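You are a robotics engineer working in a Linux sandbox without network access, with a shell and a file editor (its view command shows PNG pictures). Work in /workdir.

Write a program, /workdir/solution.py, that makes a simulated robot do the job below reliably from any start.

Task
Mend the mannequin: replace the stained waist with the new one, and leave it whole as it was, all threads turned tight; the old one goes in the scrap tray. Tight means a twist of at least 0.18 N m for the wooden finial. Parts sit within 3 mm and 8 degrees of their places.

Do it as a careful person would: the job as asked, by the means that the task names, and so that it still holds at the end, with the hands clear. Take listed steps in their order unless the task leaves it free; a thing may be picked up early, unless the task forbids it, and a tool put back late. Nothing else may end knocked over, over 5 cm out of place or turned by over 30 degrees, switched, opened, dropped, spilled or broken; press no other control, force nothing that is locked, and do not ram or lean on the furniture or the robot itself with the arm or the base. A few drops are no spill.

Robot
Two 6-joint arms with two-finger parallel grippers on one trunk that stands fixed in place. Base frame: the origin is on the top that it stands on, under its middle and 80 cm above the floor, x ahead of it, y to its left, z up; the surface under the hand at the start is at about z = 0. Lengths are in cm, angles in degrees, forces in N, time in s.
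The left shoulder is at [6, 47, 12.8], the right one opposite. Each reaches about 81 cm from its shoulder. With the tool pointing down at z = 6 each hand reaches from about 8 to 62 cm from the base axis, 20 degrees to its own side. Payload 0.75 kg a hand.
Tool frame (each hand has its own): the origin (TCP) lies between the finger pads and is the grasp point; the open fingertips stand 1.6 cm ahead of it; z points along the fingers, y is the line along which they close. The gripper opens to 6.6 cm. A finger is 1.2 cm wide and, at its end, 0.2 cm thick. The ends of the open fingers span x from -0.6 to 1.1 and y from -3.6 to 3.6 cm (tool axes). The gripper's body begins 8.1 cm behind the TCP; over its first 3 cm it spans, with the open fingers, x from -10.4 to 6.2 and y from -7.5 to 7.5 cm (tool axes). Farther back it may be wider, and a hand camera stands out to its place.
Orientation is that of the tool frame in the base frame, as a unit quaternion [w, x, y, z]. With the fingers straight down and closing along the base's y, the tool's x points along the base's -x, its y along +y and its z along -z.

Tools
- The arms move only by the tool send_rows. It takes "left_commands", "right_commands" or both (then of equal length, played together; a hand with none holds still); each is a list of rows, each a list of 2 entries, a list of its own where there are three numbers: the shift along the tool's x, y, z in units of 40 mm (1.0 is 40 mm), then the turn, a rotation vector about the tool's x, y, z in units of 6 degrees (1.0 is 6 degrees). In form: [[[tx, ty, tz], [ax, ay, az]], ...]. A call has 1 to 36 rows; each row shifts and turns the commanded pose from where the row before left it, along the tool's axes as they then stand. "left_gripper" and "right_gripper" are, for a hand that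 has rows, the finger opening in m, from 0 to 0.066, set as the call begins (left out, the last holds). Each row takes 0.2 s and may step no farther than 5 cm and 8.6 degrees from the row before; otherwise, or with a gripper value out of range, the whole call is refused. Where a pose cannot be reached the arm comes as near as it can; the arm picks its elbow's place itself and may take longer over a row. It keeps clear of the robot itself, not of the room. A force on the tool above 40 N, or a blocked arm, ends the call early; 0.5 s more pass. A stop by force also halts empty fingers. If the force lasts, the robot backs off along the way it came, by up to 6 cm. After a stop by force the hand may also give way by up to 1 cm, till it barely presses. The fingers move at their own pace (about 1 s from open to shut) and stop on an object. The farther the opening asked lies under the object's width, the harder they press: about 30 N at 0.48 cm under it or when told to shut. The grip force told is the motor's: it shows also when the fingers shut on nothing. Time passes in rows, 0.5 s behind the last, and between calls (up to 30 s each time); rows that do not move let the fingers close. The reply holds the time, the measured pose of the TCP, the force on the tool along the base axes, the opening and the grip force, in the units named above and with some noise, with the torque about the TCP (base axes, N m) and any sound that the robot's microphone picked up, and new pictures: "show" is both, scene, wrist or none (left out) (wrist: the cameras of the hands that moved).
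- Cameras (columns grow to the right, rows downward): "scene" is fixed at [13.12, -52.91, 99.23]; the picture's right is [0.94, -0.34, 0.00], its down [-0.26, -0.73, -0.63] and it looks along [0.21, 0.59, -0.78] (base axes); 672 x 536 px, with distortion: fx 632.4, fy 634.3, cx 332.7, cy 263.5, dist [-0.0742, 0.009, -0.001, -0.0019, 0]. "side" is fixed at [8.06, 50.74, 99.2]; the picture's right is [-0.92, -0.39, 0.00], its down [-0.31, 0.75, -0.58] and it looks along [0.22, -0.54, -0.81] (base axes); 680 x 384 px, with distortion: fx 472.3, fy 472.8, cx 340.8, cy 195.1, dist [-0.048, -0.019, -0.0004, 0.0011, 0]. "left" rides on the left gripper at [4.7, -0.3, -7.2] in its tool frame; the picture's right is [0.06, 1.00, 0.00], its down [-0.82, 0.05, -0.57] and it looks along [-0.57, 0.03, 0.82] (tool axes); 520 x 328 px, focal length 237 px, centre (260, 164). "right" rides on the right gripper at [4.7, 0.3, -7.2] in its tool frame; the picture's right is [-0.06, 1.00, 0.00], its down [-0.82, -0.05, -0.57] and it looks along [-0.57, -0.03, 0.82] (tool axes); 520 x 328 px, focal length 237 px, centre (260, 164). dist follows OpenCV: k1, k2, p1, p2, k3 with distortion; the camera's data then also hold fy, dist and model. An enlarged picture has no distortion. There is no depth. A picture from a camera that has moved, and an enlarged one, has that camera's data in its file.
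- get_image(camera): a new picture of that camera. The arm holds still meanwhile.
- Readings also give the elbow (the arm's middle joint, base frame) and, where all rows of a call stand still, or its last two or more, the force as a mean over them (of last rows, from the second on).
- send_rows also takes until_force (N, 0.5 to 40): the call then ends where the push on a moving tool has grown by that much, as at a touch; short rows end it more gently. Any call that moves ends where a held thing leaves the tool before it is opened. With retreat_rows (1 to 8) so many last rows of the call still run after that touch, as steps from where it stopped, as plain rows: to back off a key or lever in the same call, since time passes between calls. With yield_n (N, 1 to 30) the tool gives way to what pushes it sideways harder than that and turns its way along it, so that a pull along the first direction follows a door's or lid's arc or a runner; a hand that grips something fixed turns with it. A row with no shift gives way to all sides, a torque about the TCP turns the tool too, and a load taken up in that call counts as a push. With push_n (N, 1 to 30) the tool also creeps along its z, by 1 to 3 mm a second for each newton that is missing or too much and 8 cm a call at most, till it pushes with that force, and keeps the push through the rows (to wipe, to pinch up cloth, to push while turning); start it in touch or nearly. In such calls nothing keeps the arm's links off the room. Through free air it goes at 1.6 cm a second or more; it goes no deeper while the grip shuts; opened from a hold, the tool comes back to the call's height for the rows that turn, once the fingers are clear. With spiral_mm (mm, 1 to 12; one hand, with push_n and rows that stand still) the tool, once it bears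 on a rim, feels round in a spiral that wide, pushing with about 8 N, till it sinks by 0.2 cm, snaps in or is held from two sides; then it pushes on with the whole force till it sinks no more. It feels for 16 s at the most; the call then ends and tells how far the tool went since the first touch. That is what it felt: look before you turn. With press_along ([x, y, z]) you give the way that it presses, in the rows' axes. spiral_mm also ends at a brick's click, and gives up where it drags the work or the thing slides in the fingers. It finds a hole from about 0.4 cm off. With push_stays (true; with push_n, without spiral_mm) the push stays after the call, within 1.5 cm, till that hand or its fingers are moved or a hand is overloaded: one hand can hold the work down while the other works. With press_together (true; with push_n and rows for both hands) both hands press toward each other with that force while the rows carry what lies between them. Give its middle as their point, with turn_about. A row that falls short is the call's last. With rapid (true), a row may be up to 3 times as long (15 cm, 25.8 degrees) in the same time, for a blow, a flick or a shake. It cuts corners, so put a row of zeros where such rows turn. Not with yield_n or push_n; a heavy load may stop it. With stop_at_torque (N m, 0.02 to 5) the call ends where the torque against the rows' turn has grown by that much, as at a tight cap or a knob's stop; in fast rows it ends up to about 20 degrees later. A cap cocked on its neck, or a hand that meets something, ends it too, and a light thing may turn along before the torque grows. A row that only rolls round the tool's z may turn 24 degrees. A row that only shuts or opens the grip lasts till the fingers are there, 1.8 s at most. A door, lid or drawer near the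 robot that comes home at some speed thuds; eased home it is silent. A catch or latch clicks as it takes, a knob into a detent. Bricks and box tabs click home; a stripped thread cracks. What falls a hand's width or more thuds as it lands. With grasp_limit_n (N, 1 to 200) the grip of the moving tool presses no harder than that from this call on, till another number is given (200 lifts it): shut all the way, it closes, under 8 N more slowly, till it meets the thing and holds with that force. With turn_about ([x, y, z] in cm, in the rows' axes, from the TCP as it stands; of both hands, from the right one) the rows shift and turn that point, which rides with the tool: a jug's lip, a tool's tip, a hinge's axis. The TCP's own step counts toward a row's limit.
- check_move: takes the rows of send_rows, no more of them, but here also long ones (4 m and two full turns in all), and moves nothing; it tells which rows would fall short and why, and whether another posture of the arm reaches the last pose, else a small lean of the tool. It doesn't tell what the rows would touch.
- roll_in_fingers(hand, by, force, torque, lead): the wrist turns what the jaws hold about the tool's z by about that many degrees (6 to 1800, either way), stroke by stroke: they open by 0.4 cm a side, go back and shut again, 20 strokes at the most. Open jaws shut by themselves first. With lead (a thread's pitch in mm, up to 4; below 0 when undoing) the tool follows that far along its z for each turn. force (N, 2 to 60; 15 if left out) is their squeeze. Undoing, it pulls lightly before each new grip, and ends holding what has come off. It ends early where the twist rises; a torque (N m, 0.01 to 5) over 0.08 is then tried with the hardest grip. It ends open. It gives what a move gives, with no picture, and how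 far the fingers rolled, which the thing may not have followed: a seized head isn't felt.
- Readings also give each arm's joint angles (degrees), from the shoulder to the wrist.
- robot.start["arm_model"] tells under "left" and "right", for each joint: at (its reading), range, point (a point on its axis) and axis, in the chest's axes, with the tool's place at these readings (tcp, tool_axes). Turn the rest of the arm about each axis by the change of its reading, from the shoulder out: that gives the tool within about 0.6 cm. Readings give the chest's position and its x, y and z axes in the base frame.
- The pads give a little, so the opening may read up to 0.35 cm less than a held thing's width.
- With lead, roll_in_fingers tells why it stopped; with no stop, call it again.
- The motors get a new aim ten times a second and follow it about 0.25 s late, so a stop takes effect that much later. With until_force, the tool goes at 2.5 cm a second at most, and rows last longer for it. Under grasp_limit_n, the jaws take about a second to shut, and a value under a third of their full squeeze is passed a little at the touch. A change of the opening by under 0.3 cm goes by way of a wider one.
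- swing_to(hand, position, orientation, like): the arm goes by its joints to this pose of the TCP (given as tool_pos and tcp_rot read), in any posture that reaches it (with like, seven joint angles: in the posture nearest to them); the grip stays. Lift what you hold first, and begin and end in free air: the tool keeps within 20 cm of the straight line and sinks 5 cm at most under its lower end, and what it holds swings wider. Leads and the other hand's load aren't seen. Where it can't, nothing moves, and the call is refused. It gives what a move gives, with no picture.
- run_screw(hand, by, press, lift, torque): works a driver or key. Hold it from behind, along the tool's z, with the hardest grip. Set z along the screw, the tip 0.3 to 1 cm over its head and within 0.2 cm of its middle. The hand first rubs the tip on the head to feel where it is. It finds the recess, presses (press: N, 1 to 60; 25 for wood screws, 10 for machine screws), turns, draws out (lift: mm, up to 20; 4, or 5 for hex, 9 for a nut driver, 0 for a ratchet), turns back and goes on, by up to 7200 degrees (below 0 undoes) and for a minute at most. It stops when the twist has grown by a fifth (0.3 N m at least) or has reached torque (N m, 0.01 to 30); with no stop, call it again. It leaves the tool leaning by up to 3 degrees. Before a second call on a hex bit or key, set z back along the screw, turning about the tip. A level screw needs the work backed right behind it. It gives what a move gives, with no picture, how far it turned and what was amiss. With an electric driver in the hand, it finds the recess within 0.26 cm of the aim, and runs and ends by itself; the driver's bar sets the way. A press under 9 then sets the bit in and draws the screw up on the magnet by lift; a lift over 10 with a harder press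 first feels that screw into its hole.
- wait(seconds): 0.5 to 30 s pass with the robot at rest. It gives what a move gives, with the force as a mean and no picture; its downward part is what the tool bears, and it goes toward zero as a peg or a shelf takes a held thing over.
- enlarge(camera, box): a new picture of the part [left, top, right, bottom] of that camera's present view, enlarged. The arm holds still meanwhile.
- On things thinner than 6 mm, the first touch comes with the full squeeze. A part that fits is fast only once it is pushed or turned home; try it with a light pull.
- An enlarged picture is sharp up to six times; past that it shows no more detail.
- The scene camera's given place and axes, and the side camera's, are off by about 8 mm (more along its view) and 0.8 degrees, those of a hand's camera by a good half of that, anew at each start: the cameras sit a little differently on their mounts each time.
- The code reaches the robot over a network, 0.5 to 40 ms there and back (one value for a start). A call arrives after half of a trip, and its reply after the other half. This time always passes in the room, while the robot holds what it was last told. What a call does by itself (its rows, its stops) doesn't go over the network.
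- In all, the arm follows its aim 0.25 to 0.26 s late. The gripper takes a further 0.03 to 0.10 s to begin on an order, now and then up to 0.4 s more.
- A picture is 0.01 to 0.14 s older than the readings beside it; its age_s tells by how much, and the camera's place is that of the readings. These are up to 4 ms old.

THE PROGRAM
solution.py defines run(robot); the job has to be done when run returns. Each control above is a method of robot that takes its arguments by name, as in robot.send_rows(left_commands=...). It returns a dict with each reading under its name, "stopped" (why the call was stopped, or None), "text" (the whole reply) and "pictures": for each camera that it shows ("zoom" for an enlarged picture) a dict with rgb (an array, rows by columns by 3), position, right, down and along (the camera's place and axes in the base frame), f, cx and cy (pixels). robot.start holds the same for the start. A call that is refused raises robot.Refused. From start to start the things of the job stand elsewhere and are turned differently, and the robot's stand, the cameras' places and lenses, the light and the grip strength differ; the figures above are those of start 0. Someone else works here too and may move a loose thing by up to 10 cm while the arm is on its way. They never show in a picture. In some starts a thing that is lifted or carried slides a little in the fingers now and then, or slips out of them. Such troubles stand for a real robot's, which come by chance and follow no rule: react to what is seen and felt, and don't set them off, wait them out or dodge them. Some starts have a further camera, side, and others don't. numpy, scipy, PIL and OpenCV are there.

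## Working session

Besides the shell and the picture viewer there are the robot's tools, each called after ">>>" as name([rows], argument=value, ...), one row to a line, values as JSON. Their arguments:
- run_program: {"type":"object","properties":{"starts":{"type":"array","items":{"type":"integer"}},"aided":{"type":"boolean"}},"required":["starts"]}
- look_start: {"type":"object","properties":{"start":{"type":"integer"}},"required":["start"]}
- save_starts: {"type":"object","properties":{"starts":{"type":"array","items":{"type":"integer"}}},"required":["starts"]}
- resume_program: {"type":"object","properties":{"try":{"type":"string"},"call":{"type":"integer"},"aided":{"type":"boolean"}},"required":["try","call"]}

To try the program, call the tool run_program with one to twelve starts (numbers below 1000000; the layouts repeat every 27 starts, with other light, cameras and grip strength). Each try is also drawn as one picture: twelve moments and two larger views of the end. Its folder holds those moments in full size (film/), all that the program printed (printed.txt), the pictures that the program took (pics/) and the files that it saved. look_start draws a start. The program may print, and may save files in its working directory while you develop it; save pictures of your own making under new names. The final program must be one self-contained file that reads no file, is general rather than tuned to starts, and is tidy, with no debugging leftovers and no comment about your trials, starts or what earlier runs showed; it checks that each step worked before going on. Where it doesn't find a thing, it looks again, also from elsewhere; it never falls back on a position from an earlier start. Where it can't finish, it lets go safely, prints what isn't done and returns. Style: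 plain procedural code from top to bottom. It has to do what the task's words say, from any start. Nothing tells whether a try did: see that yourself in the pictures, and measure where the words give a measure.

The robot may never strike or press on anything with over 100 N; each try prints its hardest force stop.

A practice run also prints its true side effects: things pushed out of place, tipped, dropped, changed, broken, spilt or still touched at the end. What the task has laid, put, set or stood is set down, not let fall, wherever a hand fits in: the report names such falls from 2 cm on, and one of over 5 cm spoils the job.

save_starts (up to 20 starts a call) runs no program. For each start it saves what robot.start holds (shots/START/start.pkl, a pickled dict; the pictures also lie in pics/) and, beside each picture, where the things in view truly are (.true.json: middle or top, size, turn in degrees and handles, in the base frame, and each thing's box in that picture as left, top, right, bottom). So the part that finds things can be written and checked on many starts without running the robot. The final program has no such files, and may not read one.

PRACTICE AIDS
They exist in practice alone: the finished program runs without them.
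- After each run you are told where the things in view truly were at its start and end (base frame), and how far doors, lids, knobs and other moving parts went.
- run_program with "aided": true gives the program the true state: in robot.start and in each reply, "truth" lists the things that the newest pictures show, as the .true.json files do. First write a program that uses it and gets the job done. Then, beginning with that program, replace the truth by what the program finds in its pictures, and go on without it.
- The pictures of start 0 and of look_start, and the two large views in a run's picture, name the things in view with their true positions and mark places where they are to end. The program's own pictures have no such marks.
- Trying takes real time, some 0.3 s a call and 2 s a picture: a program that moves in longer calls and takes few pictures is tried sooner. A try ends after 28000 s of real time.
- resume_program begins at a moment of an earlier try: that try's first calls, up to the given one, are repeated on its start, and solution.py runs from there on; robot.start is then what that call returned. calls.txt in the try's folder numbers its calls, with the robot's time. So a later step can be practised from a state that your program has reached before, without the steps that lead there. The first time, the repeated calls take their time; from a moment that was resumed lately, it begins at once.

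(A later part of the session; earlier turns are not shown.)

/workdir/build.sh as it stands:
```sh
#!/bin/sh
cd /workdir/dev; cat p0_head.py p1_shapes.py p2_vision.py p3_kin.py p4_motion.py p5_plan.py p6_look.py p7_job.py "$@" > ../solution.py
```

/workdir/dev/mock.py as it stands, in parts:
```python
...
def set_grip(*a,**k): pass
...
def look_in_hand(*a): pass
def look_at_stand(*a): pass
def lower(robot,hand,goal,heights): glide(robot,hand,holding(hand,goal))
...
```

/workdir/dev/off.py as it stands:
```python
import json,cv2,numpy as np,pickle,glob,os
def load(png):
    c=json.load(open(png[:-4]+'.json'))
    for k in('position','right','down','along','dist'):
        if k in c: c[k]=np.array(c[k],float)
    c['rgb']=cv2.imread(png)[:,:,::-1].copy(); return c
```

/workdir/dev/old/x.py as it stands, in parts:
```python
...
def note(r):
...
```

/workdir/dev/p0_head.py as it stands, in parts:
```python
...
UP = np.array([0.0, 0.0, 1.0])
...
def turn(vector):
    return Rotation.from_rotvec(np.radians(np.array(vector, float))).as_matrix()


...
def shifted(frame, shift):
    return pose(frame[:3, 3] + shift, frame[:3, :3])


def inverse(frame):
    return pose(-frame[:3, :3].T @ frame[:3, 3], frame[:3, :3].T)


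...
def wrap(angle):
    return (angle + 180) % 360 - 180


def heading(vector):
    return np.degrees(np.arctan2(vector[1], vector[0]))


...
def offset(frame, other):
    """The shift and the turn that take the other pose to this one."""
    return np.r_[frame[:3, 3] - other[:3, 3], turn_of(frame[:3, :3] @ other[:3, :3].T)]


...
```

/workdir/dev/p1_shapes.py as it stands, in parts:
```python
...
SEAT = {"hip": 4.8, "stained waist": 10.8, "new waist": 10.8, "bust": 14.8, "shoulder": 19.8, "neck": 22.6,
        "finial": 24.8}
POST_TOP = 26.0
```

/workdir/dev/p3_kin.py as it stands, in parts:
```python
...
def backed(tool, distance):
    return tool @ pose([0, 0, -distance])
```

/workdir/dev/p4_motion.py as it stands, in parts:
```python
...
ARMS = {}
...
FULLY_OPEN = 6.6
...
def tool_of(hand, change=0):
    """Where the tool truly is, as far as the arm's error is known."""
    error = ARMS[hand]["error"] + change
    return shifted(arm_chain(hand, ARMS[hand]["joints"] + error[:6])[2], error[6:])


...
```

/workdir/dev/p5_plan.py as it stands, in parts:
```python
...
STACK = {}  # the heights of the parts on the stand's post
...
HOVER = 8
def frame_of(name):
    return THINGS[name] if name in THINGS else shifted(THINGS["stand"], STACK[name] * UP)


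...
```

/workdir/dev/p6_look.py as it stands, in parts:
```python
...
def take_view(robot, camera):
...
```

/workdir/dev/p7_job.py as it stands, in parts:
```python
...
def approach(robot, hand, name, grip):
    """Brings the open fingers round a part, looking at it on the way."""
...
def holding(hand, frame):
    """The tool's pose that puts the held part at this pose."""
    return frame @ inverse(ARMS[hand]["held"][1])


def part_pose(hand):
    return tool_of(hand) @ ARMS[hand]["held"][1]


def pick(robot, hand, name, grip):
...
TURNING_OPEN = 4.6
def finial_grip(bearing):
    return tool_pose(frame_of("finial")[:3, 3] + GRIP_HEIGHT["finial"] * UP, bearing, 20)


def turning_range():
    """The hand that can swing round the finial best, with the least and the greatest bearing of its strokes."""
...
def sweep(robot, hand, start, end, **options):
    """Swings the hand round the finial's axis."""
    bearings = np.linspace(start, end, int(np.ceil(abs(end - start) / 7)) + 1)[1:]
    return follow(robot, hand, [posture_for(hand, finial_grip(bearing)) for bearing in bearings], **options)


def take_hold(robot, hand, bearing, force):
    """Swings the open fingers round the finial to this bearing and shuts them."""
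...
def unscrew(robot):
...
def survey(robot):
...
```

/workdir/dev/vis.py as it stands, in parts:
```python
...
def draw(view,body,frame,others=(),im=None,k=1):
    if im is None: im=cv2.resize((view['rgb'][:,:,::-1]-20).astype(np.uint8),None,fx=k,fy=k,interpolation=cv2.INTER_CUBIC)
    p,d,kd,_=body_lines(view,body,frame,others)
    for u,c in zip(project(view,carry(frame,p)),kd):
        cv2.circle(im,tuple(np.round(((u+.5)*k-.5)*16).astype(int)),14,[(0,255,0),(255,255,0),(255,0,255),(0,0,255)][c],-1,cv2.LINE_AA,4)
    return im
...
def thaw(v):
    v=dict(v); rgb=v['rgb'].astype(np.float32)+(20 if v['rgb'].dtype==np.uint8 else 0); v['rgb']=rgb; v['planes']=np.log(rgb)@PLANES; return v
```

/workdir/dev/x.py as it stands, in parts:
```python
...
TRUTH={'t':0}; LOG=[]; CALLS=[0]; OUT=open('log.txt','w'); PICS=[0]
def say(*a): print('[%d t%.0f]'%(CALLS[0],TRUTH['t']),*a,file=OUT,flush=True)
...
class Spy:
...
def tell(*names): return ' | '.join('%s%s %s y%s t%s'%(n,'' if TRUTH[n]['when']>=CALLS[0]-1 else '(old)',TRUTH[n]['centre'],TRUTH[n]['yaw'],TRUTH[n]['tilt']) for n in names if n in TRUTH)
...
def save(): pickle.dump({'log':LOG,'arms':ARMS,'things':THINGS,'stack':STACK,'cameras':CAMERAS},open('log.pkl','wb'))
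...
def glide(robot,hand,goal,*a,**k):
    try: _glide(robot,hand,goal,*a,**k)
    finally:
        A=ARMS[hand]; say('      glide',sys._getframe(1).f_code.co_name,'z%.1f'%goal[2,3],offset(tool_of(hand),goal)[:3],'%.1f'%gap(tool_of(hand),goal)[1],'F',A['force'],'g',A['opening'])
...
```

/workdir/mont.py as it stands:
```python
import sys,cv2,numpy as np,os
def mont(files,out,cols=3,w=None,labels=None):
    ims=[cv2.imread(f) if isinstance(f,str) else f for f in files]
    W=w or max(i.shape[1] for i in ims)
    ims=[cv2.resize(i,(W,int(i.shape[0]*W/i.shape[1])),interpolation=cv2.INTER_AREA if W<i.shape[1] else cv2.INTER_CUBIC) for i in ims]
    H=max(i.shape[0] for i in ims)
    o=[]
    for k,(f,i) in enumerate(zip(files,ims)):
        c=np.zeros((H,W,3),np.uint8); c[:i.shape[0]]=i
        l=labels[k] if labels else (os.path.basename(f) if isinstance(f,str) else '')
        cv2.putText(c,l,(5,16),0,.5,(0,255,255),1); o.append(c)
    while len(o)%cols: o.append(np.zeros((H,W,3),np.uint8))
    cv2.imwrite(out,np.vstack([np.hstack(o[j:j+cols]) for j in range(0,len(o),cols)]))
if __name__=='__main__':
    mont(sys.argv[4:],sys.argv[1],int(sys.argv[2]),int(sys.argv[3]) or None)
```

View /workdir/v/a.png

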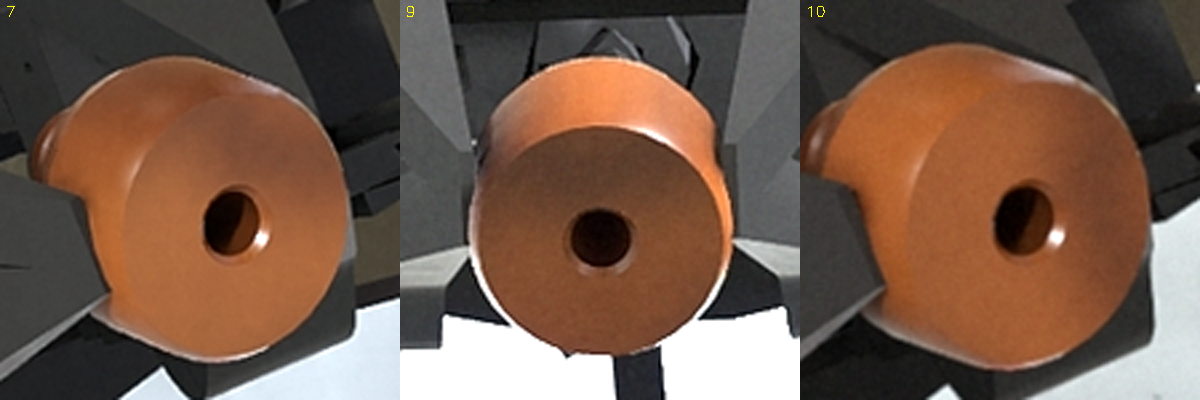

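```bash
cd /workdir && awk '/plan_leg bust/{c++} c>=2' runs/014_start8/log.txt | grep "#" | cut -c1-200; cat > dev/c2.py <<'E'
exec(open('/workdir/dev/vis.py').read())
ims=[];lab=[]
for a in sys.argv[1:]:
    r,k=a.split(':'); e=pickle.load(open(f'runs/{r}/log.pkl','rb'))['log'][int(k)]; v=thaw(e['view'])
    ims.append(draw(v,e['body'],e['seen'],e['others'],k=640/v['size'][0])); lab.append('%s %s %.2f'%(a,e['tag'],e['score']))
mont(ims,'v/a.png',2,640,lab)
E
python3 dev/c2.py 014_start6:89 014_start10:98 014_start10:100 014_start8:72; grep -h "look_at_stand" runs/014_start*/log.txt | grep "#" | awk '{print $7}' | sort -n | head -30 | tr '\n' ' '
```

```text
[372 t739]    #67 look_at right bust 0.61 [-0.04 -0.    0.06] [-0.8  0.1 -0. ] 0.2s bust [48.4, -28.0, 2.5] y119.0 t0
[375 t742]    #68 look_at right bust 0.60 [-0.03  0.02 -0.05] [-0.6  0.1 -0.4] 0.2s bust [48.4, -28.0, 2.5] y119.0 t0
[381 t751]    #69 look_in_hand right bust 0.68 [ 0.15 -0.04  0.06] [0.8 0.8 0.9] 0.2s bust [48.3, -28.1, 9.2] y119.0 t0
[383 t757]    #70 look_at_stand right stand 0.64 [ 0.09 -0.17  0.1 ] [ 0.3  0.  -0.1] 0.3s stand [28.2, -4.4, 13.0] y-87.0 t0
[385 t760]    #71 look_at_stand right stand 0.60 [ 0.15  0.06 -0.01] [0.  0.1 0.3] 0.3s stand [28.2, -4.4, 13.0] y-87.0 t0
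[387 t762]    #72 look_in_hand right bust 0.65 [ 0.05 -0.02  0.01] [0.1 0.1 0.8] 0.2s bust [28.5, -4.3, 30.8] y-88.0 t1
[403 t784]    #73 look_at_stand right stand 0.00 [0. 0. 0.] [0. 0. 0.] 0.0s stand [28.2, -4.4, 13.0] y-87.0 t0
0.00 0.33 0.37 0.39 0.40 0.40 0.40 0.41 0.41 0.41 0.41 0.41 0.41 0.42 0.42 0.42 0.43 0.43 0.43 0.43 0.44 0.44 0.44 0.45 0.45 0.45 0.45 0.45 0.47 0.47 
```

View /workdir/v/a.png

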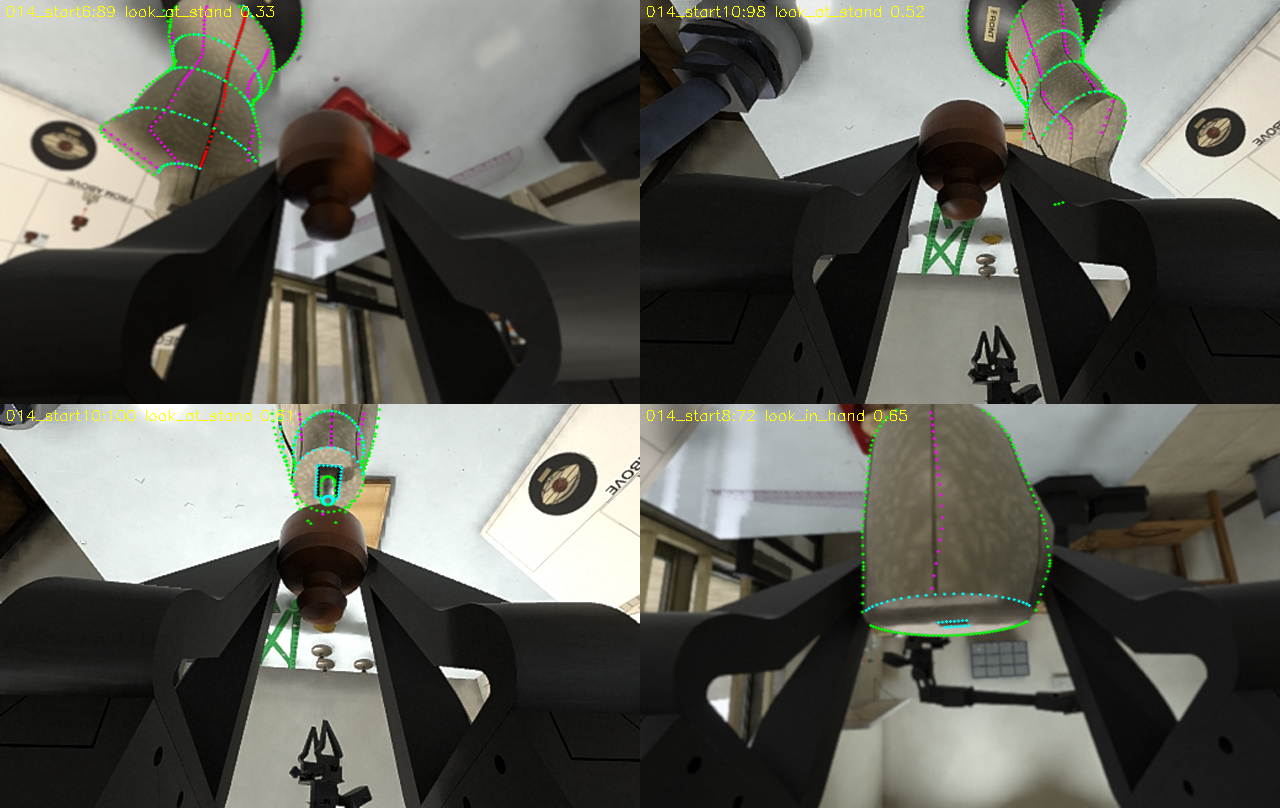

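```bash
cd /workdir && cat > dev/e10.py <<'E'
def tau6(hand): return round(float(ARMS[hand]['torque']@ARMS[hand]['read'][:3,2]),3)
def curve(robot,hand,b,step,n,tag):
    arm=ARMS[hand]
    for k in range(n):
        sweep(robot,hand,b,b+step,learn=False); b+=step; t=tau6(hand); take_view(robot,hand)
        say('CURVE',tag,'%.0f'%b,'%.1f'%wrap(heading(tool_of(hand)[:3,2])-b),'t6',t,tau6(hand),'Tz',arm['torque'][2],'fin',TRUTH['finial']['yaw'],'st',TRUTH['stand']['yaw'],TRUTH['stand']['centre'][:2],'g',arm['opening'])
    return b
def run(robot):
    robot=Spy(robot)
    try:
        survey(robot); hand,low,high=turning_range(); arm=ARMS[hand]; mid=(low+high)/2
        approach(robot,hand,'finial',inverse(frame_of('finial'))@finial_grip(mid))
        take_hold(robot,hand,mid,200); say('GRIP',robot.wait(seconds=0.5)['text'])
        b=curve(robot,hand,mid,4,12,'undo'); b=curve(robot,hand,b,-4,24,'do'); b=curve(robot,hand,b,4,22,'undo2')
        set_grip(robot,hand,TURNING_OPEN); take_hold(robot,hand,mid,10); set_grip(robot,hand,FULLY_OPEN); glide(robot,hand,backed(tool_of(hand),HOVER))
        unscrew(robot); goal=frame_of('finial'); STACK['finial']=SEAT['finial']+.6; goal=frame_of('finial')
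        pick(robot,hand,'finial',inverse(goal)@finial_grip(mid)); entry=POST_TOP-goal[2,3]
        along=turn([0,0,mid])[:,0]; across=np.cross(UP,along)
        for k,(a,c,sp,pn) in enumerate([(0,0,4,6),(.2,0,4,6),(0,.2,4,6),(-.2,0,4,3),(0,-.2,4,3),(.25,.25,7,6),(-.25,-.25,7,3)]):
            look_in_hand(robot,hand); glide(robot,hand,holding(hand,shifted(goal,(entry+2)*UP))); look_at_stand(robot,hand)
            g=shifted(goal,a*along+c*across); h=lower(robot,hand,g,entry+np.array([1.3,.7,.3,0,-.1]),40); take_view(robot,hand); say('BEFORE',k,a,c,sp,pn,'h %.2f'%h,tell('finial','stand'))
            p0=part_pose(hand); r0=arm['read']
            r=note(robot.send_rows(**{hand+'_commands':[[[0,0,0],[0,0,0]]]*2},push_n=pn,spiral_mm=sp,press_along=(arm['read'][:3,:3].T@-UP).tolist()))
            say('TEXT',r['text'] if k==0 else [l for l in r['text'].split('\n') if ':' not in l[:24]]); take_view(robot,hand)
            d=offset(part_pose(hand),goal); say('AFTER',np.array([d[:3]@along,d[:3]@across,d[2]]),d[3:],arm['force'],tell('finial','stand'))
            r1=arm['read']; note(robot.wait(seconds=1)); say('waited',offset(arm['read'],r1))
            arm['aim']=shifted(arm['aim'],r1[:3,3]-r0[:3,3])
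            here=part_pose(hand)
            for z in(1,2.5): glide(robot,hand,holding(hand,shifted(here,z*UP)),.8)
            say('sag',arm['sag'])
    except Exception: say(traceback.format_exc()); print(traceback.format_exc()[-200:])
    save()
E
./build.sh x.py e10.py; (nohup python3 dev/mock.py 14 16 > v/mock.txt 2>&1 &)
```

```text
(no output)
```

>>> run_program(starts=[7,8,12,13], aided=true)

```text
start 7: the program ran to its end; ended at 471 s after 296 calls; force stops 1, the hardest at 40 N; side effects: df finial is still touched; picture: runs/015_start7/film.png
truly, at the start (base frame, cm): mannequin stand middle [32.0, 1.0, 13.0], turned -90.0 degrees; hip section middle [32.0, 1.0, 7.8], turned -90.0 degrees; waist middle [23.4, -12.1, 2.0], turned -10.0 degrees; bust section middle [31.8, 1.0, 17.3], turned -90.0 degrees; shoulder section middle [32.0, 1.0, 21.2], turned -90.0 degrees; neck section middle [32.0, 1.0, 23.7], turned -90.0 degrees; wooden finial middle [32.0, 1.0, 26.5], turned -90.0 degrees; stained waist middle [32.0, 1.0, 12.8], turned -90.0 degrees; scrap tray top [36.0, 23.0, 0.4], turned -90.0 degrees; yellow tailor chalk middle [37.6, -51.2, 0.4], turned -70.0 degrees; green tape measure middle [25.6, -56.0, 0.2], its own corners [[21.7, -49.7, 0.0], [27.1, -46.8, 0.0], [25.3, -47.3, 0.0], [19.9, -50.3, 0.0]], 97% lying open; curved ruler middle [47.7, 47.6, 0.1], turned -97.0 degrees; pattern weight middle [38.0, -63.0, 2.0], turned -90.0 degrees; scrap tray middle [36.0, 23.0, 1.5], turned -90.0 degrees; pattern weight middle [40.0, -71.5, 2.0], turned -90.0 degrees; spare part board middle [36.7, -19.1, 0.7], turned -91.0 degrees
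truly, at the end (base frame, cm): mannequin stand middle [31.9, 1.4, 13.1], turned -89.0 degrees; hip section middle [31.9, 1.4, 7.9], turned -89.0 degrees; waist middle [23.4, -12.1, 2.0], turned -10.0 degrees; bust section middle [31.6, 1.5, 17.4], turned -89.0 degrees; shoulder section middle [31.8, 1.5, 21.3], turned -89.0 degrees; neck section middle [31.8, 1.5, 23.8], turned -86.0 degrees; wooden finial middle [31.8, 1.6, 27.1], turned -96.0 degrees; stained waist middle [31.9, 1.4, 12.9], turned -89.0 degrees; scrap tray top [36.0, 23.0, 0.4], turned -90.0 degrees; pattern weight middle [38.0, -63.0, 2.0], turned -90.0 degrees; yellow tailor chalk middle [37.6, -51.2, 0.4], turned -70.0 degrees; green tape measure middle [25.6, -56.0, 0.2], its own corners [[21.7, -49.7, 0.0], [27.1, -46.8, 0.0], [25.3, -47.3, 0.0], [19.9, -50.3, 0.0]], 97% lying open; pattern weight middle [40.0, -71.5, 2.0], turned -90.0 degrees; pattern weight middle [51.0, -70.0, 2.0], turned -90.0 degrees; spare part board middle [36.7, -19.1, 0.7], turned -91.0 degrees; scrap tray middle [36.0, 23.0, 1.5], turned -90.0 degrees
run_path>.Setback: the arm was stopped: stopped in row 5 (left hand): the force on the tool passed its limit at 40 N (the readings are from after the stop); the commanded pose is now the measured one

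start 8: the program ran to its end; ended at 524 s after 321 calls; force stops 0; side effects: df finial is still touched; picture: runs/015_start8/film.png
truly, at the start (base frame, cm): mannequin stand middle [28.2, -4.5, 13.0], turned -87.0 degrees; hip section middle [28.2, -4.5, 7.8], turned -87.0 degrees; waist middle [25.9, -21.4, 2.0], turned 102.0 degrees; bust section middle [27.9, -4.5, 17.3], turned -87.0 degrees; shoulder section middle [28.2, -4.5, 21.2], turned -87.0 degrees; neck section middle [28.2, -4.5, 23.7], turned -87.0 degrees; wooden finial middle [28.2, -4.5, 26.5], turned -87.0 degrees; stained waist middle [28.2, -4.5, 12.8], turned -87.0 degrees; scrap tray top [36.0, 18.0, 0.4], turned -90.0 degrees; yellow tailor chalk middle [37.6, -56.2, 0.4], turned -70.0 degrees; curved ruler middle [47.7, 42.6, 0.1], turned -97.0 degrees; green tape measure middle [25.6, -61.0, 0.2], its own corners [[21.7, -54.7, 0.0], [27.1, -51.8, 0.0], [25.3, -52.3, 0.0], [19.9, -55.3, 0.0]], 97% lying open; pattern weight middle [38.0, -68.0, 2.0], turned -90.0 degrees; spare part board middle [36.0, -25.0, 0.7], turned -90.0 degrees; scrap tray middle [36.0, 18.0, 1.5], turned -90.0 degrees; pattern weight middle [40.0, -76.5, 2.0], turned -90.0 degrees
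truly, at the end (base frame, cm): mannequin stand middle [28.2, -4.4, 13.0], turned -87.0 degrees; hip section middle [28.2, -4.4, 7.8], turned -87.0 degrees; waist middle [25.9, -21.4, 2.0], turned 102.0 degrees; bust section middle [27.9, -4.4, 17.3], turned -87.0 degrees; shoulder section middle [28.2, -4.4, 21.2], turned -87.0 degrees; neck section middle [28.1, -4.5, 23.7], turned -87.0 degrees; wooden finial middle [28.8, -3.1, 28.4], turned 23.0 degrees; stained waist middle [28.2, -4.4, 12.8], turned -87.0 degrees; scrap tray top [36.0, 18.0, 0.4], turned -90.0 degrees; curved ruler middle [47.7, 42.6, 0.1], turned -97.0 degrees; scrap tray middle [36.0, 18.0, 1.5], turned -90.0 degrees; spare part board middle [36.0, -25.0, 0.7], turned -90.0 degrees; mannequin leaflet middle [67.2, -4.0, 13.3], turned -90.0 degrees
nd(robot,hand)
    ~~~~~~~~~~~~^^^^^^^^^^^^
  File "solution.py", line 1135, in look_in_hand
    raise Setback("the " + name + " is not in the hand")
<run_path>.Setback: the finial is not in the hand

start 12: the program ran to its end; ended at 184 s after 173 calls; force stops 0; side effects: df finial is still touched; picture: runs/015_start12/film.png
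truly, at the start (base frame, cm): mannequin stand middle [29.7, 0.3, 13.0], turned -90.0 degrees; hip section middle [29.7, 0.3, 7.8], turned -90.0 degrees; waist middle [21.9, -20.7, 2.0], turned -78.0 degrees; bust section middle [29.4, 0.3, 17.3], turned -90.0 degrees; shoulder section middle [29.7, 0.3, 21.2], turned -90.0 degrees; neck section middle [29.7, 0.3, 23.7], turned -90.0 degrees; wooden finial middle [29.7, 0.3, 26.5], turned -90.0 degrees; stained waist middle [29.7, 0.3, 12.8], turned -90.0 degrees; scrap tray top [36.0, 23.0, 0.4], turned -90.0 degrees; yellow tailor chalk middle [37.6, -51.2, 0.4], turned -70.0 degrees; green tape measure middle [25.6, -56.0, 0.2], its own corners [[21.7, -49.7, 0.0], [27.1, -46.8, 0.0], [25.3, -47.3, 0.0], [19.9, -50.3, 0.0]], 97% lying open; curved ruler middle [47.7, 47.6, 0.1], turned -97.0 degrees; pattern weight middle [38.0, -63.0, 2.0], turned -90.0 degrees; scrap tray middle [36.0, 23.0, 1.5], turned -90.0 degrees; pattern weight middle [40.0, -71.5, 2.0], turned -90.0 degrees; spare part board middle [37.2, -18.8, 0.7], turned -88.0 degrees
truly, at the end (base frame, cm): mannequin stand middle [30.2, 2.1, 13.0], turned -70.0 degrees; hip section middle [30.3, 2.1, 7.8], turned -69.0 degrees; waist middle [21.9, -20.7, 2.0], turned -78.0 degrees; bust section middle [30.0, 2.0, 17.3], turned -69.0 degrees; shoulder section middle [30.2, 2.1, 21.2], turned -69.0 degrees; neck section middle [30.2, 2.1, 23.7], turned -68.0 degrees; wooden finial middle [30.2, 2.1, 26.5], turned 27.0 degrees; stained waist middle [30.3, 2.1, 12.8], turned -69.0 degrees; scrap tray top [36.0, 23.0, 0.4], turned -90.0 degrees; yellow tailor chalk middle [37.6, -51.2, 0.4], turned -70.0 degrees; pattern weight middle [38.0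, -63.0, 2.0], turned -90.0 degrees; green tape measure middle [25.6, -56.0, 0.2], its own corners [[21.7, -49.7, 0.0], [27.1, -46.8, 0.0], [25.3, -47.3, 0.0], [19.9, -50.3, 0.0]], 97% lying open; pattern weight middle [40.0, -71.5, 2.0], turned -90.0 degrees; pattern weight middle [51.0, -70.0, 2.0], turned -90.0 degrees; spare part board middle [37.2, -18.8, 0.7], turned -88.0 degrees; scrap tray middle [36.0, 23.0, 1.5], turned -90.0 degrees
e(x,str)],'->',show(a,r)); return r
  File "solution.py", line 1173, in grasp
    raise Setback("the fingers did not close on the " + name)
<run_path>.Setback: the fingers did not close on the finial

start 13: the program ran to its end; ended at 25 s after 16 calls; force stops 0; side effects: none; picture: runs/015_start13/film.png
truly, at the start (base frame, cm): mannequin stand middle [21.8, 9.5, 13.0], turned -92.0 degrees; hip section middle [21.8, 9.5, 7.8], turned -92.0 degrees; waist middle [45.3, -11.1, 2.0], turned 136.0 degrees; bust section middle [21.6, 9.5, 17.3], turned -92.0 degrees; shoulder section middle [21.8, 9.5, 21.2], turned -92.0 degrees; neck section middle [21.8, 9.5, 23.7], turned -92.0 degrees; wooden finial middle [21.8, 9.5, 26.5], turned -92.0 degrees; stained waist middle [21.8, 9.5, 12.8], turned -92.0 degrees; scrap tray top [36.0, 28.0, 0.4], turned -90.0 degrees; green tape measure middle [25.6, -51.0, 0.2], its own corners [[21.7, -44.7, 0.0], [27.1, -41.8, 0.0], [25.3, -42.3, 0.0], [19.9, -45.3, 0.0]], 97% lying open; yellow tailor chalk middle [37.6, -46.2, 0.4], turned -70.0 degrees; pattern weight middle [38.0, -58.0, 2.0], turned -90.0 degrees; curved ruler middle [47.7, 52.6, 0.1], turned -97.0 degrees; scrap tray middle [36.0, 28.0, 1.5], turned -90.0 degrees; pattern weight middle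 [40.0, -66.5, 2.0], turned -90.0 degrees; pattern weight middle [51.0, -65.0, 2.0], turned -90.0 degrees
truly, at the end (base frame, cm): mannequin stand middle [21.8, 9.5, 13.0], turned -92.0 degrees; hip section middle [21.8, 9.5, 7.8], turned -92.0 degrees; waist middle [45.3, -11.1, 2.0], turned 136.0 degrees; bust section middle [21.6, 9.5, 17.3], turned -92.0 degrees; shoulder section middle [21.8, 9.5, 21.2], turned -92.0 degrees; neck section middle [21.8, 9.5, 23.7], turned -92.0 degrees; wooden finial middle [21.8, 9.5, 26.5], turned -92.0 degrees; stained waist middle [21.8, 9.5, 12.8], turned -92.0 degrees; scrap tray top [36.0, 28.0, 0.4], turned -90.0 degrees; pattern weight middle [38.0, -58.0, 2.0], turned -90.0 degrees; pattern weight middle [40.0, -66.5, 2.0], turned -90.0 degrees; yellow tailor chalk middle [37.6, -46.2, 0.4], turned -70.0 degrees; green tape measure middle [25.6, -51.0, 0.2], its own corners [[21.7, -44.7, 0.0], [27.1, -41.8, 0.0], [25.3, -42.3, 0.0], [19.9, -45.3, 0.0]], 97% lying open; pattern weight middle [51.0, -65.0, 2.0], turned -90.0 degrees; scrap tray middle [36.0, 28.0, 1.5], turned -90.0 degrees
ot, hand)
    ~~~~~~~~~~~~~^^^^^^^^^^^^^
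  File "solution.py", line 1095, in look_at_stand
    raise Setback("the mannequin is not where it was")
<run_path>.Setback: the mannequin is not where it was
```

```bash
cd /workdir; grep -A28 "GRIP" runs/015_start7/log.txt | cut -c1-250 | grep -v CURVE | head -30; for s in 7 8 12; do echo == $s; grep CURVE runs/015_start$s/log.txt | awk '{printf "%s%s:%s/%.2f/f%d/s%d  ", ($4!=p? "\n" $4 " ":""), $5,$6,($8+$9)/2,$13,$15; p=$4}'; echo; done; cat runs/015_start13/log.txt | head -20 | cut -c1-200
```

```text
[38 t70] GRIP t: 70.5
left_tool_pos: [32.4, 1.36, 26.84]
left_tcp_rot: [0.137, 0.49, 0.857, -0.081]
left_contact_force: [-1.3, 2.2, 0.7]
left_mean force: [-1.46, 2.6, -0.03]
left_ft_torque: [-0.23, -0.31, 0.03]
left_grip_width: 2.75
left_gripper_force: 33.0
left_joint angles: [59.9, 23.8, 0.0, 50.9, 0.2, 87.1, 0.2]
left_elbow: [14.79, 31.8, 37.92]
right_tool_pos: [38.08, -55.76, 21.35]
right_tcp_rot: [-0.006, 0.122, 0.992, 0.042]
right_contact_force: [2.8, -1.5, -0.3]
right_mean force: [3.14, -1.01, 0.09]
right_ft_torque: [-0.07, -0.04, -0.01]
right_grip_width: 6.59
right_gripper_force: 0.0
right_joint angles: [-18.0, -4.0, 0.0, 97.6, 4.6, 88.1, -4.3]
right_elbow: [9.69, -48.21, 43.11]
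chest position: [-0.01, 0.0, 12.79]
chest axes: [[1.0, 0.0, 0.0], [0.0, 1.0, 0.0], [0.0, 0.0, 1.0]]
== 7

undo -57:-0.3/0.15/f-89/s-90  -53:-0.2/0.19/f-85/s-90  -49:-0.4/0.16/f-81/s-90  -45:-0.1/0.12/f-77/s-90  -41:-0.2/0.07/f-74/s-90  -37:0.5/0.04/f-70/s-90  -33:0.6/0.05/f-66/s-90  -29:0.4/0.05/f-62/s-90  -25:0.0/0.05/f-58/s-90  -21:-0.7/0.07/f-55/s-90  -17:-0.7/0.07/f-51/s-90  -13:-0.4/0.04/f-47/s-90  
do -17:1.2/-0.04/f-50/s-90  -21:0.6/-0.07/f-54/s-90  -25:0.5/-0.07/f-58/s-90  -29:0.5/-0.12/f-63/s-90  -33:0.2/-0.06/f-67/s-90  -37:0.2/-0.12/f-70/s-90  -41:0.4/-0.14/f-74/s-90  -45:0.2/-0.08/f-78/s-90  -49:0.6/-0.16/f-82/s-90  -53:1.0/-0.15/f-86/s-90  -57:1.0/-0.21/f-90/s-90  -61:0.5/-0.14/f-94/s-90  -65:0.3/-0.12/f-98/s-92  -69:0.2/-0.27/f-101/s-92  -73:-0.3/-0.28/f-105/s-92  -77:-0.3/-0.35/f-109/s-92  -81:0.0/-0.38/f-112/s-92  -85:-0.2/-0.39/f-116/s-92  -89:-0.0/-0.51/f-118/s-92  -93:-1.3/-0.39/f-120/s-92  -97:-1.3/-0.34/f-120/s-92  -101:-1.3/-0.30/f-120/s-92  -105:-1.4/-0.20/f-121/s-92  -109:-1.1/-0.11/f-121/s-92  
undo2 -105:-2.3/0.28/f-120/s-92  -101:-1.5/0.27/f-120/s-92  -97:-1.0/0.21/f-120/s-92  -93:-1.3/0.14/f-120/s-92  -89:-1.3/0.06/f-120/s-92  -85:-0.7/0.18/f-120/s-92  -81:-0.5/0.24/f-120/s-92  -77:-1.1/0.42/f-119/s-92  -73:-1.1/0.46/f-117/s-92  -69:-1.2/0.41/f-113/s-92  -65:0.2/0.15/f-108/s-89  -61:-0.2/0.24/f-104/s-89  -57:-0.4/0.24/f-100/s-89  -53:-0.2/0.24/f-96/s-89  -49:0.2/0.17/f-91/s-89  -45:0.4/0.12/f-87/s-89  -41:0.1/0.09/f-83/s-89  -37:0.9/0.05/f-78/s-89  -33:1.0/0.09/f-74/s-89  -29:0.6/0.11/f-71/s-89  -25:1.1/0.10/f-66/s-89  -21:0.9/0.14/f-62/s-89  
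== 8

undo 67:0.1/0.10/f-83/s-87  71:-0.5/0.08/f-79/s-87  75:-0.3/0.01/f-74/s-87  79:-0.2/-0.00/f-70/s-87  83:0.0/0.09/f-66/s-87  87:0.1/0.05/f-61/s-87  91:-0.1/0.05/f-58/s-87  95:-0.0/0.07/f-53/s-87  99:0.5/-0.00/f-48/s-87  103:-0.1/0.10/f-45/s-87  107:0.2/0.03/f-40/s-87  111:0.3/0.03/f-36/s-87  
do 107:0.7/-0.01/f-39/s-87  103:-0.1/-0.04/f-43/s-87  99:0.4/-0.00/f-47/s-87  95:0.1/-0.08/f-51/s-87  91:0.8/-0.08/f-55/s-87  87:0.2/-0.08/f-59/s-87  83:0.3/-0.04/f-63/s-87  79:0.5/-0.05/f-66/s-87  75:0.5/-0.05/f-70/s-87  71:0.5/-0.07/f-74/s-87  67:0.0/-0.04/f-78/s-87  63:0.3/-0.07/f-82/s-87  59:-0.2/-0.06/f-86/s-87  55:-0.0/-0.04/f-90/s-87  51:0.3/-0.06/f-94/s-87  47:0.3/-0.05/f-98/s-87  43:0.6/-0.13/f-102/s-87  39:0.6/-0.08/f-105/s-87  35:0.2/-0.12/f-110/s-87  31:0.1/-0.12/f-113/s-87  27:-0.1/-0.12/f-117/s-87  23:0.0/-0.06/f-121/s-87  19:0.4/-0.11/f-125/s-87  15:0.4/-0.11/f-129/s-87  
undo2 19:-0.9/0.09/f-126/s-87  23:-0.7/0.16/f-123/s-87  27:-0.4/0.19/f-121/s-87  31:-0.3/0.23/f-118/s-87  35:-0.8/0.16/f-114/s-87  39:-0.7/0.14/f-110/s-87  43:0.2/-0.01/f-105/s-87  47:0.1/0.03/f-101/s-87  51:-0.8/0.12/f-97/s-87  55:-0.8/0.17/f-93/s-87  59:-0.2/0.03/f-89/s-87  63:-0.0/0.07/f-85/s-87  67:-0.2/0.04/f-81/s-87  71:-0.3/0.06/f-77/s-87  75:-0.3/0.07/f-73/s-87  79:0.1/0.07/f-68/s-87  83:0.1/0.04/f-64/s-87  87:0.1/0.02/f-60/s-87  91:0.1/-0.04/f-56/s-87  95:-0.2/0.04/f-52/s-87  99:0.5/-0.05/f-47/s-87  103:0.2/0.01/f-43/s-87  
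== 12

undo -60:0.2/0.00/f-90/s-90  -56:0.4/0.12/f-90/s-90  -52:0.4/0.13/f-86/s-90  -48:-0.1/0.10/f-82/s-90  -44:0.4/0.03/f-78/s-90  -40:0.3/0.01/f-74/s-90  -36:0.2/0.09/f-70/s-90  -32:0.0/0.04/f-66/s-90  -28:-0.7/0.11/f-63/s-90  -24:-0.2/0.03/f-58/s-90  -20:-0.5/-0.01/f-55/s-90  -16:0.3/0.05/f-51/s-90  
do -20:0.3/-0.05/f-54/s-90  -24:0.4/-0.08/f-58/s-90  -28:0.1/-0.08/f-62/s-90  -32:-0.3/-0.01/f-67/s-90  -36:0.2/-0.07/f-70/s-90  -40:0.1/-0.10/f-74/s-90  -44:0.4/-0.08/f-78/s-90  -48:0.2/-0.08/f-82/s-90  -52:0.0/-0.10/f-86/s-90  -56:0.1/-0.10/f-90/s-90  -60:0.5/-0.13/f-94/s-90  -64:0.4/-0.13/f-97/s-90  -68:0.7/-0.17/f-101/s-90  -72:0.1/-0.27/f-105/s-90  -76:0.7/-0.32/f-108/s-90  -80:0.9/-0.38/f-112/s-90  -84:0.3/-0.37/f-115/s-90  -88:0.4/-0.49/f-118/s-90  -92:0.4/-0.41/f-119/s-90  -96:0.4/-0.36/f-119/s-90  -100:-0.5/-0.28/f-120/s-90  -104:0.6/-0.25/f-120/s-90  -108:-0.0/-0.06/f-120/s-90  -112:-0.6/-0.07/f-120/s-90  
undo2 -108:0.1/0.37/f-120/s-90  -104:0.1/0.30/f-119/s-90  -100:0.0/0.26/f-119/s-90  -96:0.7/0.15/f-119/s-90  -92:0.1/0.10/f-119/s-90  -88:0.9/0.08/f-119/s-90  -84:0.1/0.20/f-119/s-90  -80:-0.1/0.30/f-119/s-90  -76:0.5/0.41/f-118/s-90  -72:0.5/0.40/f-115/s-90  -68:0.3/0.45/f-111/s-89  -64:0.5/0.33/f-106/s-88  -60:0.4/0.32/f-102/s-88  -56:0.3/0.32/f-98/s-88  -52:0.5/0.27/f-94/s-88  -48:0.7/0.21/f-90/s-88  -44:1.2/0.15/f-85/s-88  -40:1.2/0.18/f-81/s-88  -36:1.5/0.15/f-77/s-88  -32:1.1/0.12/f-72/s-88  -28:1.3/0.11/f-68/s-88  -24:0.9/0.09/f-64/s-88  
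[3 t3]    #0 calibrate left stand 0.95 [-0.16  0.03 -0.43] [-0.1  0.   0.1] 0.1s stand [21.8, 9.5, 13.0] y-92.0 t0
[6 t7]    #1 calibrate right stand 0.97 [-0.33 -0.42  0.55] [ 0.1 -0.  -0.1] 0.1s stand [21.8, 9.5, 13.0] y-92.0 t0
[10 t13]    #2 spot scene stand 0.72 [ 1.81  2.76 -3.03] [-0.9  0.6 -2.4] 2.2s stand [21.8, 9.5, 13.0] y-92.0 t0
[10 t13] faced_by_tape stand -> -92
[10 t13] find stand -> (array([21.1 ,  6.89,  0.  ]), -92, 'stand [21.8, 9.5, 13.0] y-92.0 t0')
[12 t13]    #3 register_cameras scene stand 0.72 [ 1.77  2.97 -3.13] [-1.   0.6  0. ] 0.9s stand [21.8, 9.5, 13.0] y-92.0 t0
[14 t13]    #4 register_cameras side stand 0.68 [ 0.63  2.7  -0.23] [0.2 0.1 0.7] 0.7s stand [21.8, 9.5, 13.0] y-92.0 t0
[16 t25]    #5 look_at_stand left stand 0.22 [ 2.17  1.48 -1.11] [ 2.2  0.7 -1.3] 0.6s stand [21.8, 9.5, 13.0] y-92.0 t0
[16 t25] Traceback (most recent call last):
  File "solution.py", line 1429, in run
    survey(robot); hand,low,high=turning_range(); arm=ARMS[hand]; mid=(low+high)/2
    ~~~~~~^^^^^^^
  File "solution.py", line 1366, in survey
    acquaint(robot, hand)
    ~~~~~~~~^^^^^^^^^^^^^
  File "solution.py", line 1411, in g
    r=f(*a,**k); say(name,*[x for x in a if isinstance(x,str)],'->',show(a,r)); return r
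  File "solution.py", line 1148, in acquaint
    look_at_stand(robot, hand)
    ~~~~~~~~~~~~~^^^^^^^^^^^^^
```

```bash
cd /workdir && for s in 7 8; do echo == $s; awk '/BEFORE 0/{f=1} f' runs/015_start$s/log.txt | grep -v "glide lower\|glide run\|^  File\|^    [a-z~^]\|^left_\|^right_\|^chest\|lower .* ->" | cut -c1-420; done
```

```text
== 7
[289 t455] BEFORE 0 0 0 4 6 h 0.50 finial [32.0, 1.5, 27.6] y-87.0 t0 | stand [32.0, 1.4, 13.0] y-88.0 t0
[290 t464]    STOPPED stopped in row 2 (left hand): it sank and bears again, or is held from two sides; the commanded pose is now the measured one []
[290 t464] TEXT t: 464.4
left joints allow a turn about the tool's z of: [170.0, -170.0]
the left tool went since the first touch: [0.16, -0.28, -0.8]
stopped in row 2 (left hand): it sank and bears again, or is held from two sides; the commanded pose is now the measured one
[291 t464] AFTER [ 0.49 -0.01 -0.83] [-1.98 -1.32  0.44] [-0.1  1.5  0.7] finial [32.0, 1.4, 27.1] y-96.0 t0 | stand [32.0, 1.4, 13.0] y-88.0 t0
[292 t466] waited [0. 0. 0. 0. 0. 0.]
[294 t470] sag [ 0.33 -0.56 -3.   -0.82  3.    0.12]
[295 t470]    #32 look_in_hand left finial 0.83 [-0.12 -0.04  0.05] [ 0.   0.7 -0. ] 0.1s finial [32.0, 1.4, 27.1] y-95.0 t0
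[296 t471]    STOPPED stopped in row 5 (left hand): the force on the tool passed its limit at 40 N (the readings are from after the stop); the commanded pose is now the measured one []
[296 t471] Traceback (most recent call last):
                              ~~~~~^^^^^^^^^^^^^^^^^^^^^^^^^^^^^^^^^^^^^^^^^^^^^^^^^^^^^
         ~~~~~~^^^^^^^^^^^^^^^^^^^^^^^^
<run_path>.Setback: the arm was stopped: stopped in row 5 (left hand): the force on the tool passed its limit at 40 N (the readings are from after the stop); the commanded pose is now the measured one

== 8
[287 t471] BEFORE 0 0 0 4 6 h 0.71 finial [28.1, -4.5, 27.9] y27.0 t1 | stand [28.2, -4.4, 13.0] y-87.0 t0
[288 t483]    STOPPED stopped in row 2 (right hand): it sank and bears again, or is held from two sides; the commanded pose is now the measured one []
[288 t483] TEXT t: 482.6
right joints allow a turn about the tool's z of: [180.0, -170.0]
the right tool went since the first touch: [0.17, 0.34, -0.64]
stopped in row 2 (right hand): it sank and bears again, or is held from two sides; the commanded pose is now the measured one
[289 t483] AFTER [ 0.59  0.05 -0.74] [ 1.79 -0.33  0.75] [-1.8 -2.7 -2.6] finial [28.2, -4.4, 27.1] y28.0 t0 | stand [28.2, -4.4, 13.0] y-87.0 t0
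[290 t484] waited [0. 0. 0. 0. 0. 0.]
[292 t487] sag [-0.15  0.18 -1.03  0.08  0.91  0.55]
[293 t487]    #34 look_in_hand right finial 0.66 [ 0.1  -0.    0.51] [-0. -2. -0.] 0.2s finial [28.0, -4.6, 30.1] y28.0 t1
[295 t489]    #35 look_at_stand right stand 0.52 [-0.02 -0.04  0.05] [ 0.2 -0.  -0.1] 0.6s stand [28.2, -4.4, 13.0] y-87.0 t0
[301 t496] BEFORE 1 0.2 0 4 6 h 0.51 finial [28.0, -4.7, 27.9] y27.0 t0 | stand [28.2, -4.4, 13.0] y-87.0 t0
[302 t500]    STOPPED stopped in row 2 (right hand): it sank and bears again, or is held from two sides; the commanded pose is now the measured one []
[302 t500] TEXT ["right joints allow a turn about the tool's z of: [170.0, -170.0]", 'the right tool went since the first touch: [0.02, 0.04, -0.51]', 'stopped in row 2 (right hand): it sank and bears again, or is held from two sides; the commanded pose is now the measured one']
[303 t500] AFTER [ 0.46 -0.03 -0.28] [ 1.68 -0.99 -0.27] [-1.3 -2.5 -1.9] finial [28.2, -4.4, 27.1] y27.0 t0 | stand [28.2, -4.4, 13.0] y-87.0 t0
[304 t502] waited [0. 0. 0. 0. 0. 0.]
[306 t505] sag [-0.18  1.22 -3.    0.14  3.    0.4 ]
[307 t505]    #36 look_in_hand right finial 0.75 [ 0.08 -0.06  0.07] [-0.1 -0.7 -0. ] 0.2s finial [28.1, -4.5, 29.4] y27.0 t1
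[309 t506]    #37 look_at_stand right stand 0.50 [ 0.01 -0.01  0.05] [ 0.1  0.2 -0.2] 0.5s stand [28.2, -4.4, 13.0] y-87.0 t0
[315 t514] BEFORE 2 0 0.2 4 6 h 0.32 finial [28.1, -4.3, 27.6] y27.0 t1 | stand [28.2, -4.4, 13.0] y-87.0 t0
[316 t520]    STOPPED stopped in row 2 (right hand): it sank and bears again, or is held from two sides; the commanded pose is now the measured one []
[316 t520] TEXT ["right joints allow a turn about the tool's z of: [180.0, -170.0]", 'the right tool went since the first touch: [0.24, 0.37, -1.05]', 'stopped in row 2 (right hand): it sank and bears again, or is held from two sides; the commanded pose is now the measured one']
[317 t520] AFTER [ 0.99  0.02 -0.91] [ 2.25 -1.21  0.31] [-1.5 -3.  -3.4] finial [28.7, -3.4, 27.0] y22.0 t43 | stand [28.2, -4.4, 13.0] y-87.0 t0
[318 t521] waited [0.   0.01 0.02 0.   0.   0.  ]
[320 t524] sag [-0.16  2.68 -3.    0.14  3.    0.58]
[321 t524]    #38 look_in_hand right finial 0.35 [-0.12  0.06  0.68] [-0.1 -0.3  0. ] 0.2s finial [28.8, -3.1, 28.4] y23.0 t41
[321 t524] Traceback (most recent call last):
<run_path>.Setback: the finial is not in the hand
```

```bash
cd /workdir && grep -B7 -A2 "STOPPED" runs/014_start7/log.txt | cut -c1-220 | head -30; echo; awk '/undo2/{f=1} f' runs/015_start12/log.txt | grep -v "CURVE\|^  " | cut -c1-200; for s in 7 8 12; do echo == $s; grep CURVE runs/015_start$s/log.txt | awk '{printf "%s%d:%.2f ", ($4!=p? "\n" $4 " ":""), $13,$11; p=$4}'; echo; done; python3 dev/c2.py 015_start13:5 015_start13:2; cat v/mock.txt
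```

```text
[192 t421]       glide lower z4.5 [ 0.1  -0.01  0.12] 0.4 F [-1.4 -1.2  3.7] g 3.07
[193 t423]       glide lower z3.2 [ 0.17 -0.08  0.15] 0.4 F [ 1.6 -0.6  2.8] g 3.07
[194 t424]       glide lower z2.7 [ 0.02 -0.09  0.08] 0.1 F [ 1.6 -0.6  3.1] g 3.07
[195 t426]       glide lower z2.3 [ 0.03 -0.03  0.07] 0.1 F [ 1.1 -0.4  3.8] g 3.07
[196 t427]       glide lower z1.9 [ 0.02 -0.12  0.12] 0.6 F [ 1.5 -0.2  6.6] g 3.07
[197 t428]       glide lower z1.5 [ 0.03 -0.13  0.52] 0.6 F [-1.8  4.3 16. ] g 3.07
[197 t428] lower left -> 0.023590229704017363
[198 t429]    STOPPED stopped in row 1 (left hand): the force on the tool passed its limit at 40 N (the readings are from after the stop); the commanded pose is now the measured one []
[199 t431]       glide release z3.8 [-0.12  0.06  0.26] 0.9 F [ 4.  -6.  -4.4] g 5.63
[200 t433]       glide release z7.7 [-0.39  0.32 -0.22] 0.5 F [ 0.  -1.  -5.3] g 5.63

[156 t149]       glide take_hold z27.0 [ 0.    0.16 -0.04] 0.3 F [-4.6  8.3 -5.7] g 4.58
[157 t151] grasp left finial -> 2.78
[159 t155]       glide run z34.6 [-0.11  0.05  0.25] 0.2 F [ -5.7  11.5 -10.8] g 6.58
[159 t155] turning_range -> ('left', np.float64(-129.35152687529055), np.float64(0.6484731247094544))
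[161 t156]    #13 look_at_stand left stand 0.56 [ 0.12  0.14 -0.1 ] [0.3 0.  1.5] 0.4s stand [29.8, 0.6, 13.0] y-88.0 t0
[162 t158]       glide approach z33.5 [-0.02 -0.04 -0.05] 0.2 F [  7. -14.  10.] g 6.58
[163 t160]       glide approach z30.3 [-0.01  0.   -0.12] 0.2 F [  6.8 -14.8   7.9] g 6.58
[164 t160]    #14 look_at_stand left stand 0.60 [0.04 0.07 0.07] [0.1 0.4 1.4] 0.6s stand [29.8, 0.6, 13.0] y-88.0 t0
[165 t162]       glide settle z27.0 [0.01 0.1  0.33] 0.1 F [0.  0.1 4.2] g 6.58
[166 t164]       glide settle z27.0 [ 0.03 -0.12 -0.07] 0.4 F [ 3.8 -9.5  5.5] g 6.58
[168 t168]       glide take_hold z27.0 [ 0.1  -0.04 -0.17] 0.2 F [ 1.7 -2.3  3.5] g 6.58
[169 t169] grasp left finial -> 2.88
[173 t184] Traceback (most recent call last):
<run_path>.Setback: the fingers did not close on the finial

== 7

undo -89:-0.17 -85:-0.20 -81:-0.17 -77:-0.19 -74:-0.15 -70:-0.15 -66:-0.18 -62:-0.13 -58:-0.14 -55:-0.16 -51:-0.17 -47:-0.16 
do -50:0.14 -54:0.19 -58:0.18 -63:0.18 -67:0.17 -70:0.14 -74:0.20 -78:0.15 -82:0.24 -86:0.21 -90:0.23 -94:0.23 -98:0.13 -101:0.27 -105:0.34 -109:0.45 -112:0.47 -116:0.53 -118:0.60 -120:0.54 -120:0.49 -120:0.29 -121:0.25 -121:0.08 
undo2 -120:-0.40 -120:-0.35 -120:-0.26 -120:-0.11 -120:-0.13 -120:-0.21 -120:-0.38 -119:-0.48 -117:-0.55 -113:-0.46 -108:-0.17 -104:-0.33 -100:-0.30 -96:-0.28 -91:-0.22 -87:-0.18 -83:-0.13 -78:-0.18 -74:-0.15 -71:-0.11 -66:-0.12 -62:-0.20 
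== 8

undo -83:-0.14 -79:-0.14 -74:-0.10 -70:-0.05 -66:-0.14 -61:-0.11 -58:-0.12 -53:-0.14 -48:-0.13 -45:-0.17 -40:-0.11 -36:-0.12 
do -39:0.05 -43:0.13 -47:0.13 -51:0.13 -55:0.16 -59:0.16 -63:0.15 -66:0.14 -70:0.12 -74:0.13 -78:0.11 -82:0.15 -86:0.13 -90:0.15 -94:0.15 -98:0.16 -102:0.22 -105:0.16 -110:0.22 -113:0.23 -117:0.22 -121:0.20 -125:0.20 -129:0.22 
undo2 -126:-0.21 -123:-0.26 -121:-0.21 -118:-0.25 -114:-0.17 -110:-0.15 -105:-0.12 -101:-0.16 -97:-0.12 -93:-0.17 -89:-0.10 -85:-0.13 -81:-0.09 -77:-0.11 -73:-0.15 -68:-0.13 -64:-0.09 -60:-0.11 -56:-0.06 -52:-0.14 -47:-0.11 -43:-0.05 
== 12

undo -90:-0.08 -90:-0.16 -86:-0.19 -82:-0.15 -78:-0.13 -74:-0.15 -70:-0.06 -66:-0.18 -63:-0.10 -58:-0.18 -55:-0.14 -51:-0.04 
do -54:0.17 -58:0.15 -62:0.13 -67:0.16 -70:0.18 -74:0.21 -78:0.19 -82:0.21 -86:0.25 -90:0.25 -94:0.29 -97:0.26 -101:0.29 -105:0.39 -108:0.42 -112:0.51 -115:0.54 -118:0.55 -119:0.48 -119:0.44 -120:0.40 -120:0.32 -120:0.19 -120:0.24 
undo2 -120:-0.47 -119:-0.38 -119:-0.33 -119:-0.24 -119:-0.18 -119:-0.11 -119:-0.14 -119:-0.39 -118:-0.49 -115:-0.41 -111:-0.45 -106:-0.39 -102:-0.34 -98:-0.31 -94:-0.23 -90:-0.23 -85:-0.22 -81:-0.16 -77:-0.24 -72:-0.21 -68:-0.20 -64:-0.17 
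14 872 turn r 130 fin:r20(23,26)@16,-10 nec:r45(23,29)@48,-10 sho:r45(17,29)@18,-26 bus:l45(29,30)@18,8 sta:l58(25,24)@35,17 FAILED the new waist cannot be reached
15 1574 turn r 130 fin:l20(15,26)@20,14 nec:r45(23,29)@22,-20 sho:l32(16,28)@18,32 bus:l45(29,30)@48,0 sta:l58(21,24)@36,18 new:r58(25,13) bus:l45(30,29) sho:l45(21,17) nec:r45(29,23) fin:r20(18,23) FAILED no free way for the right arm
```

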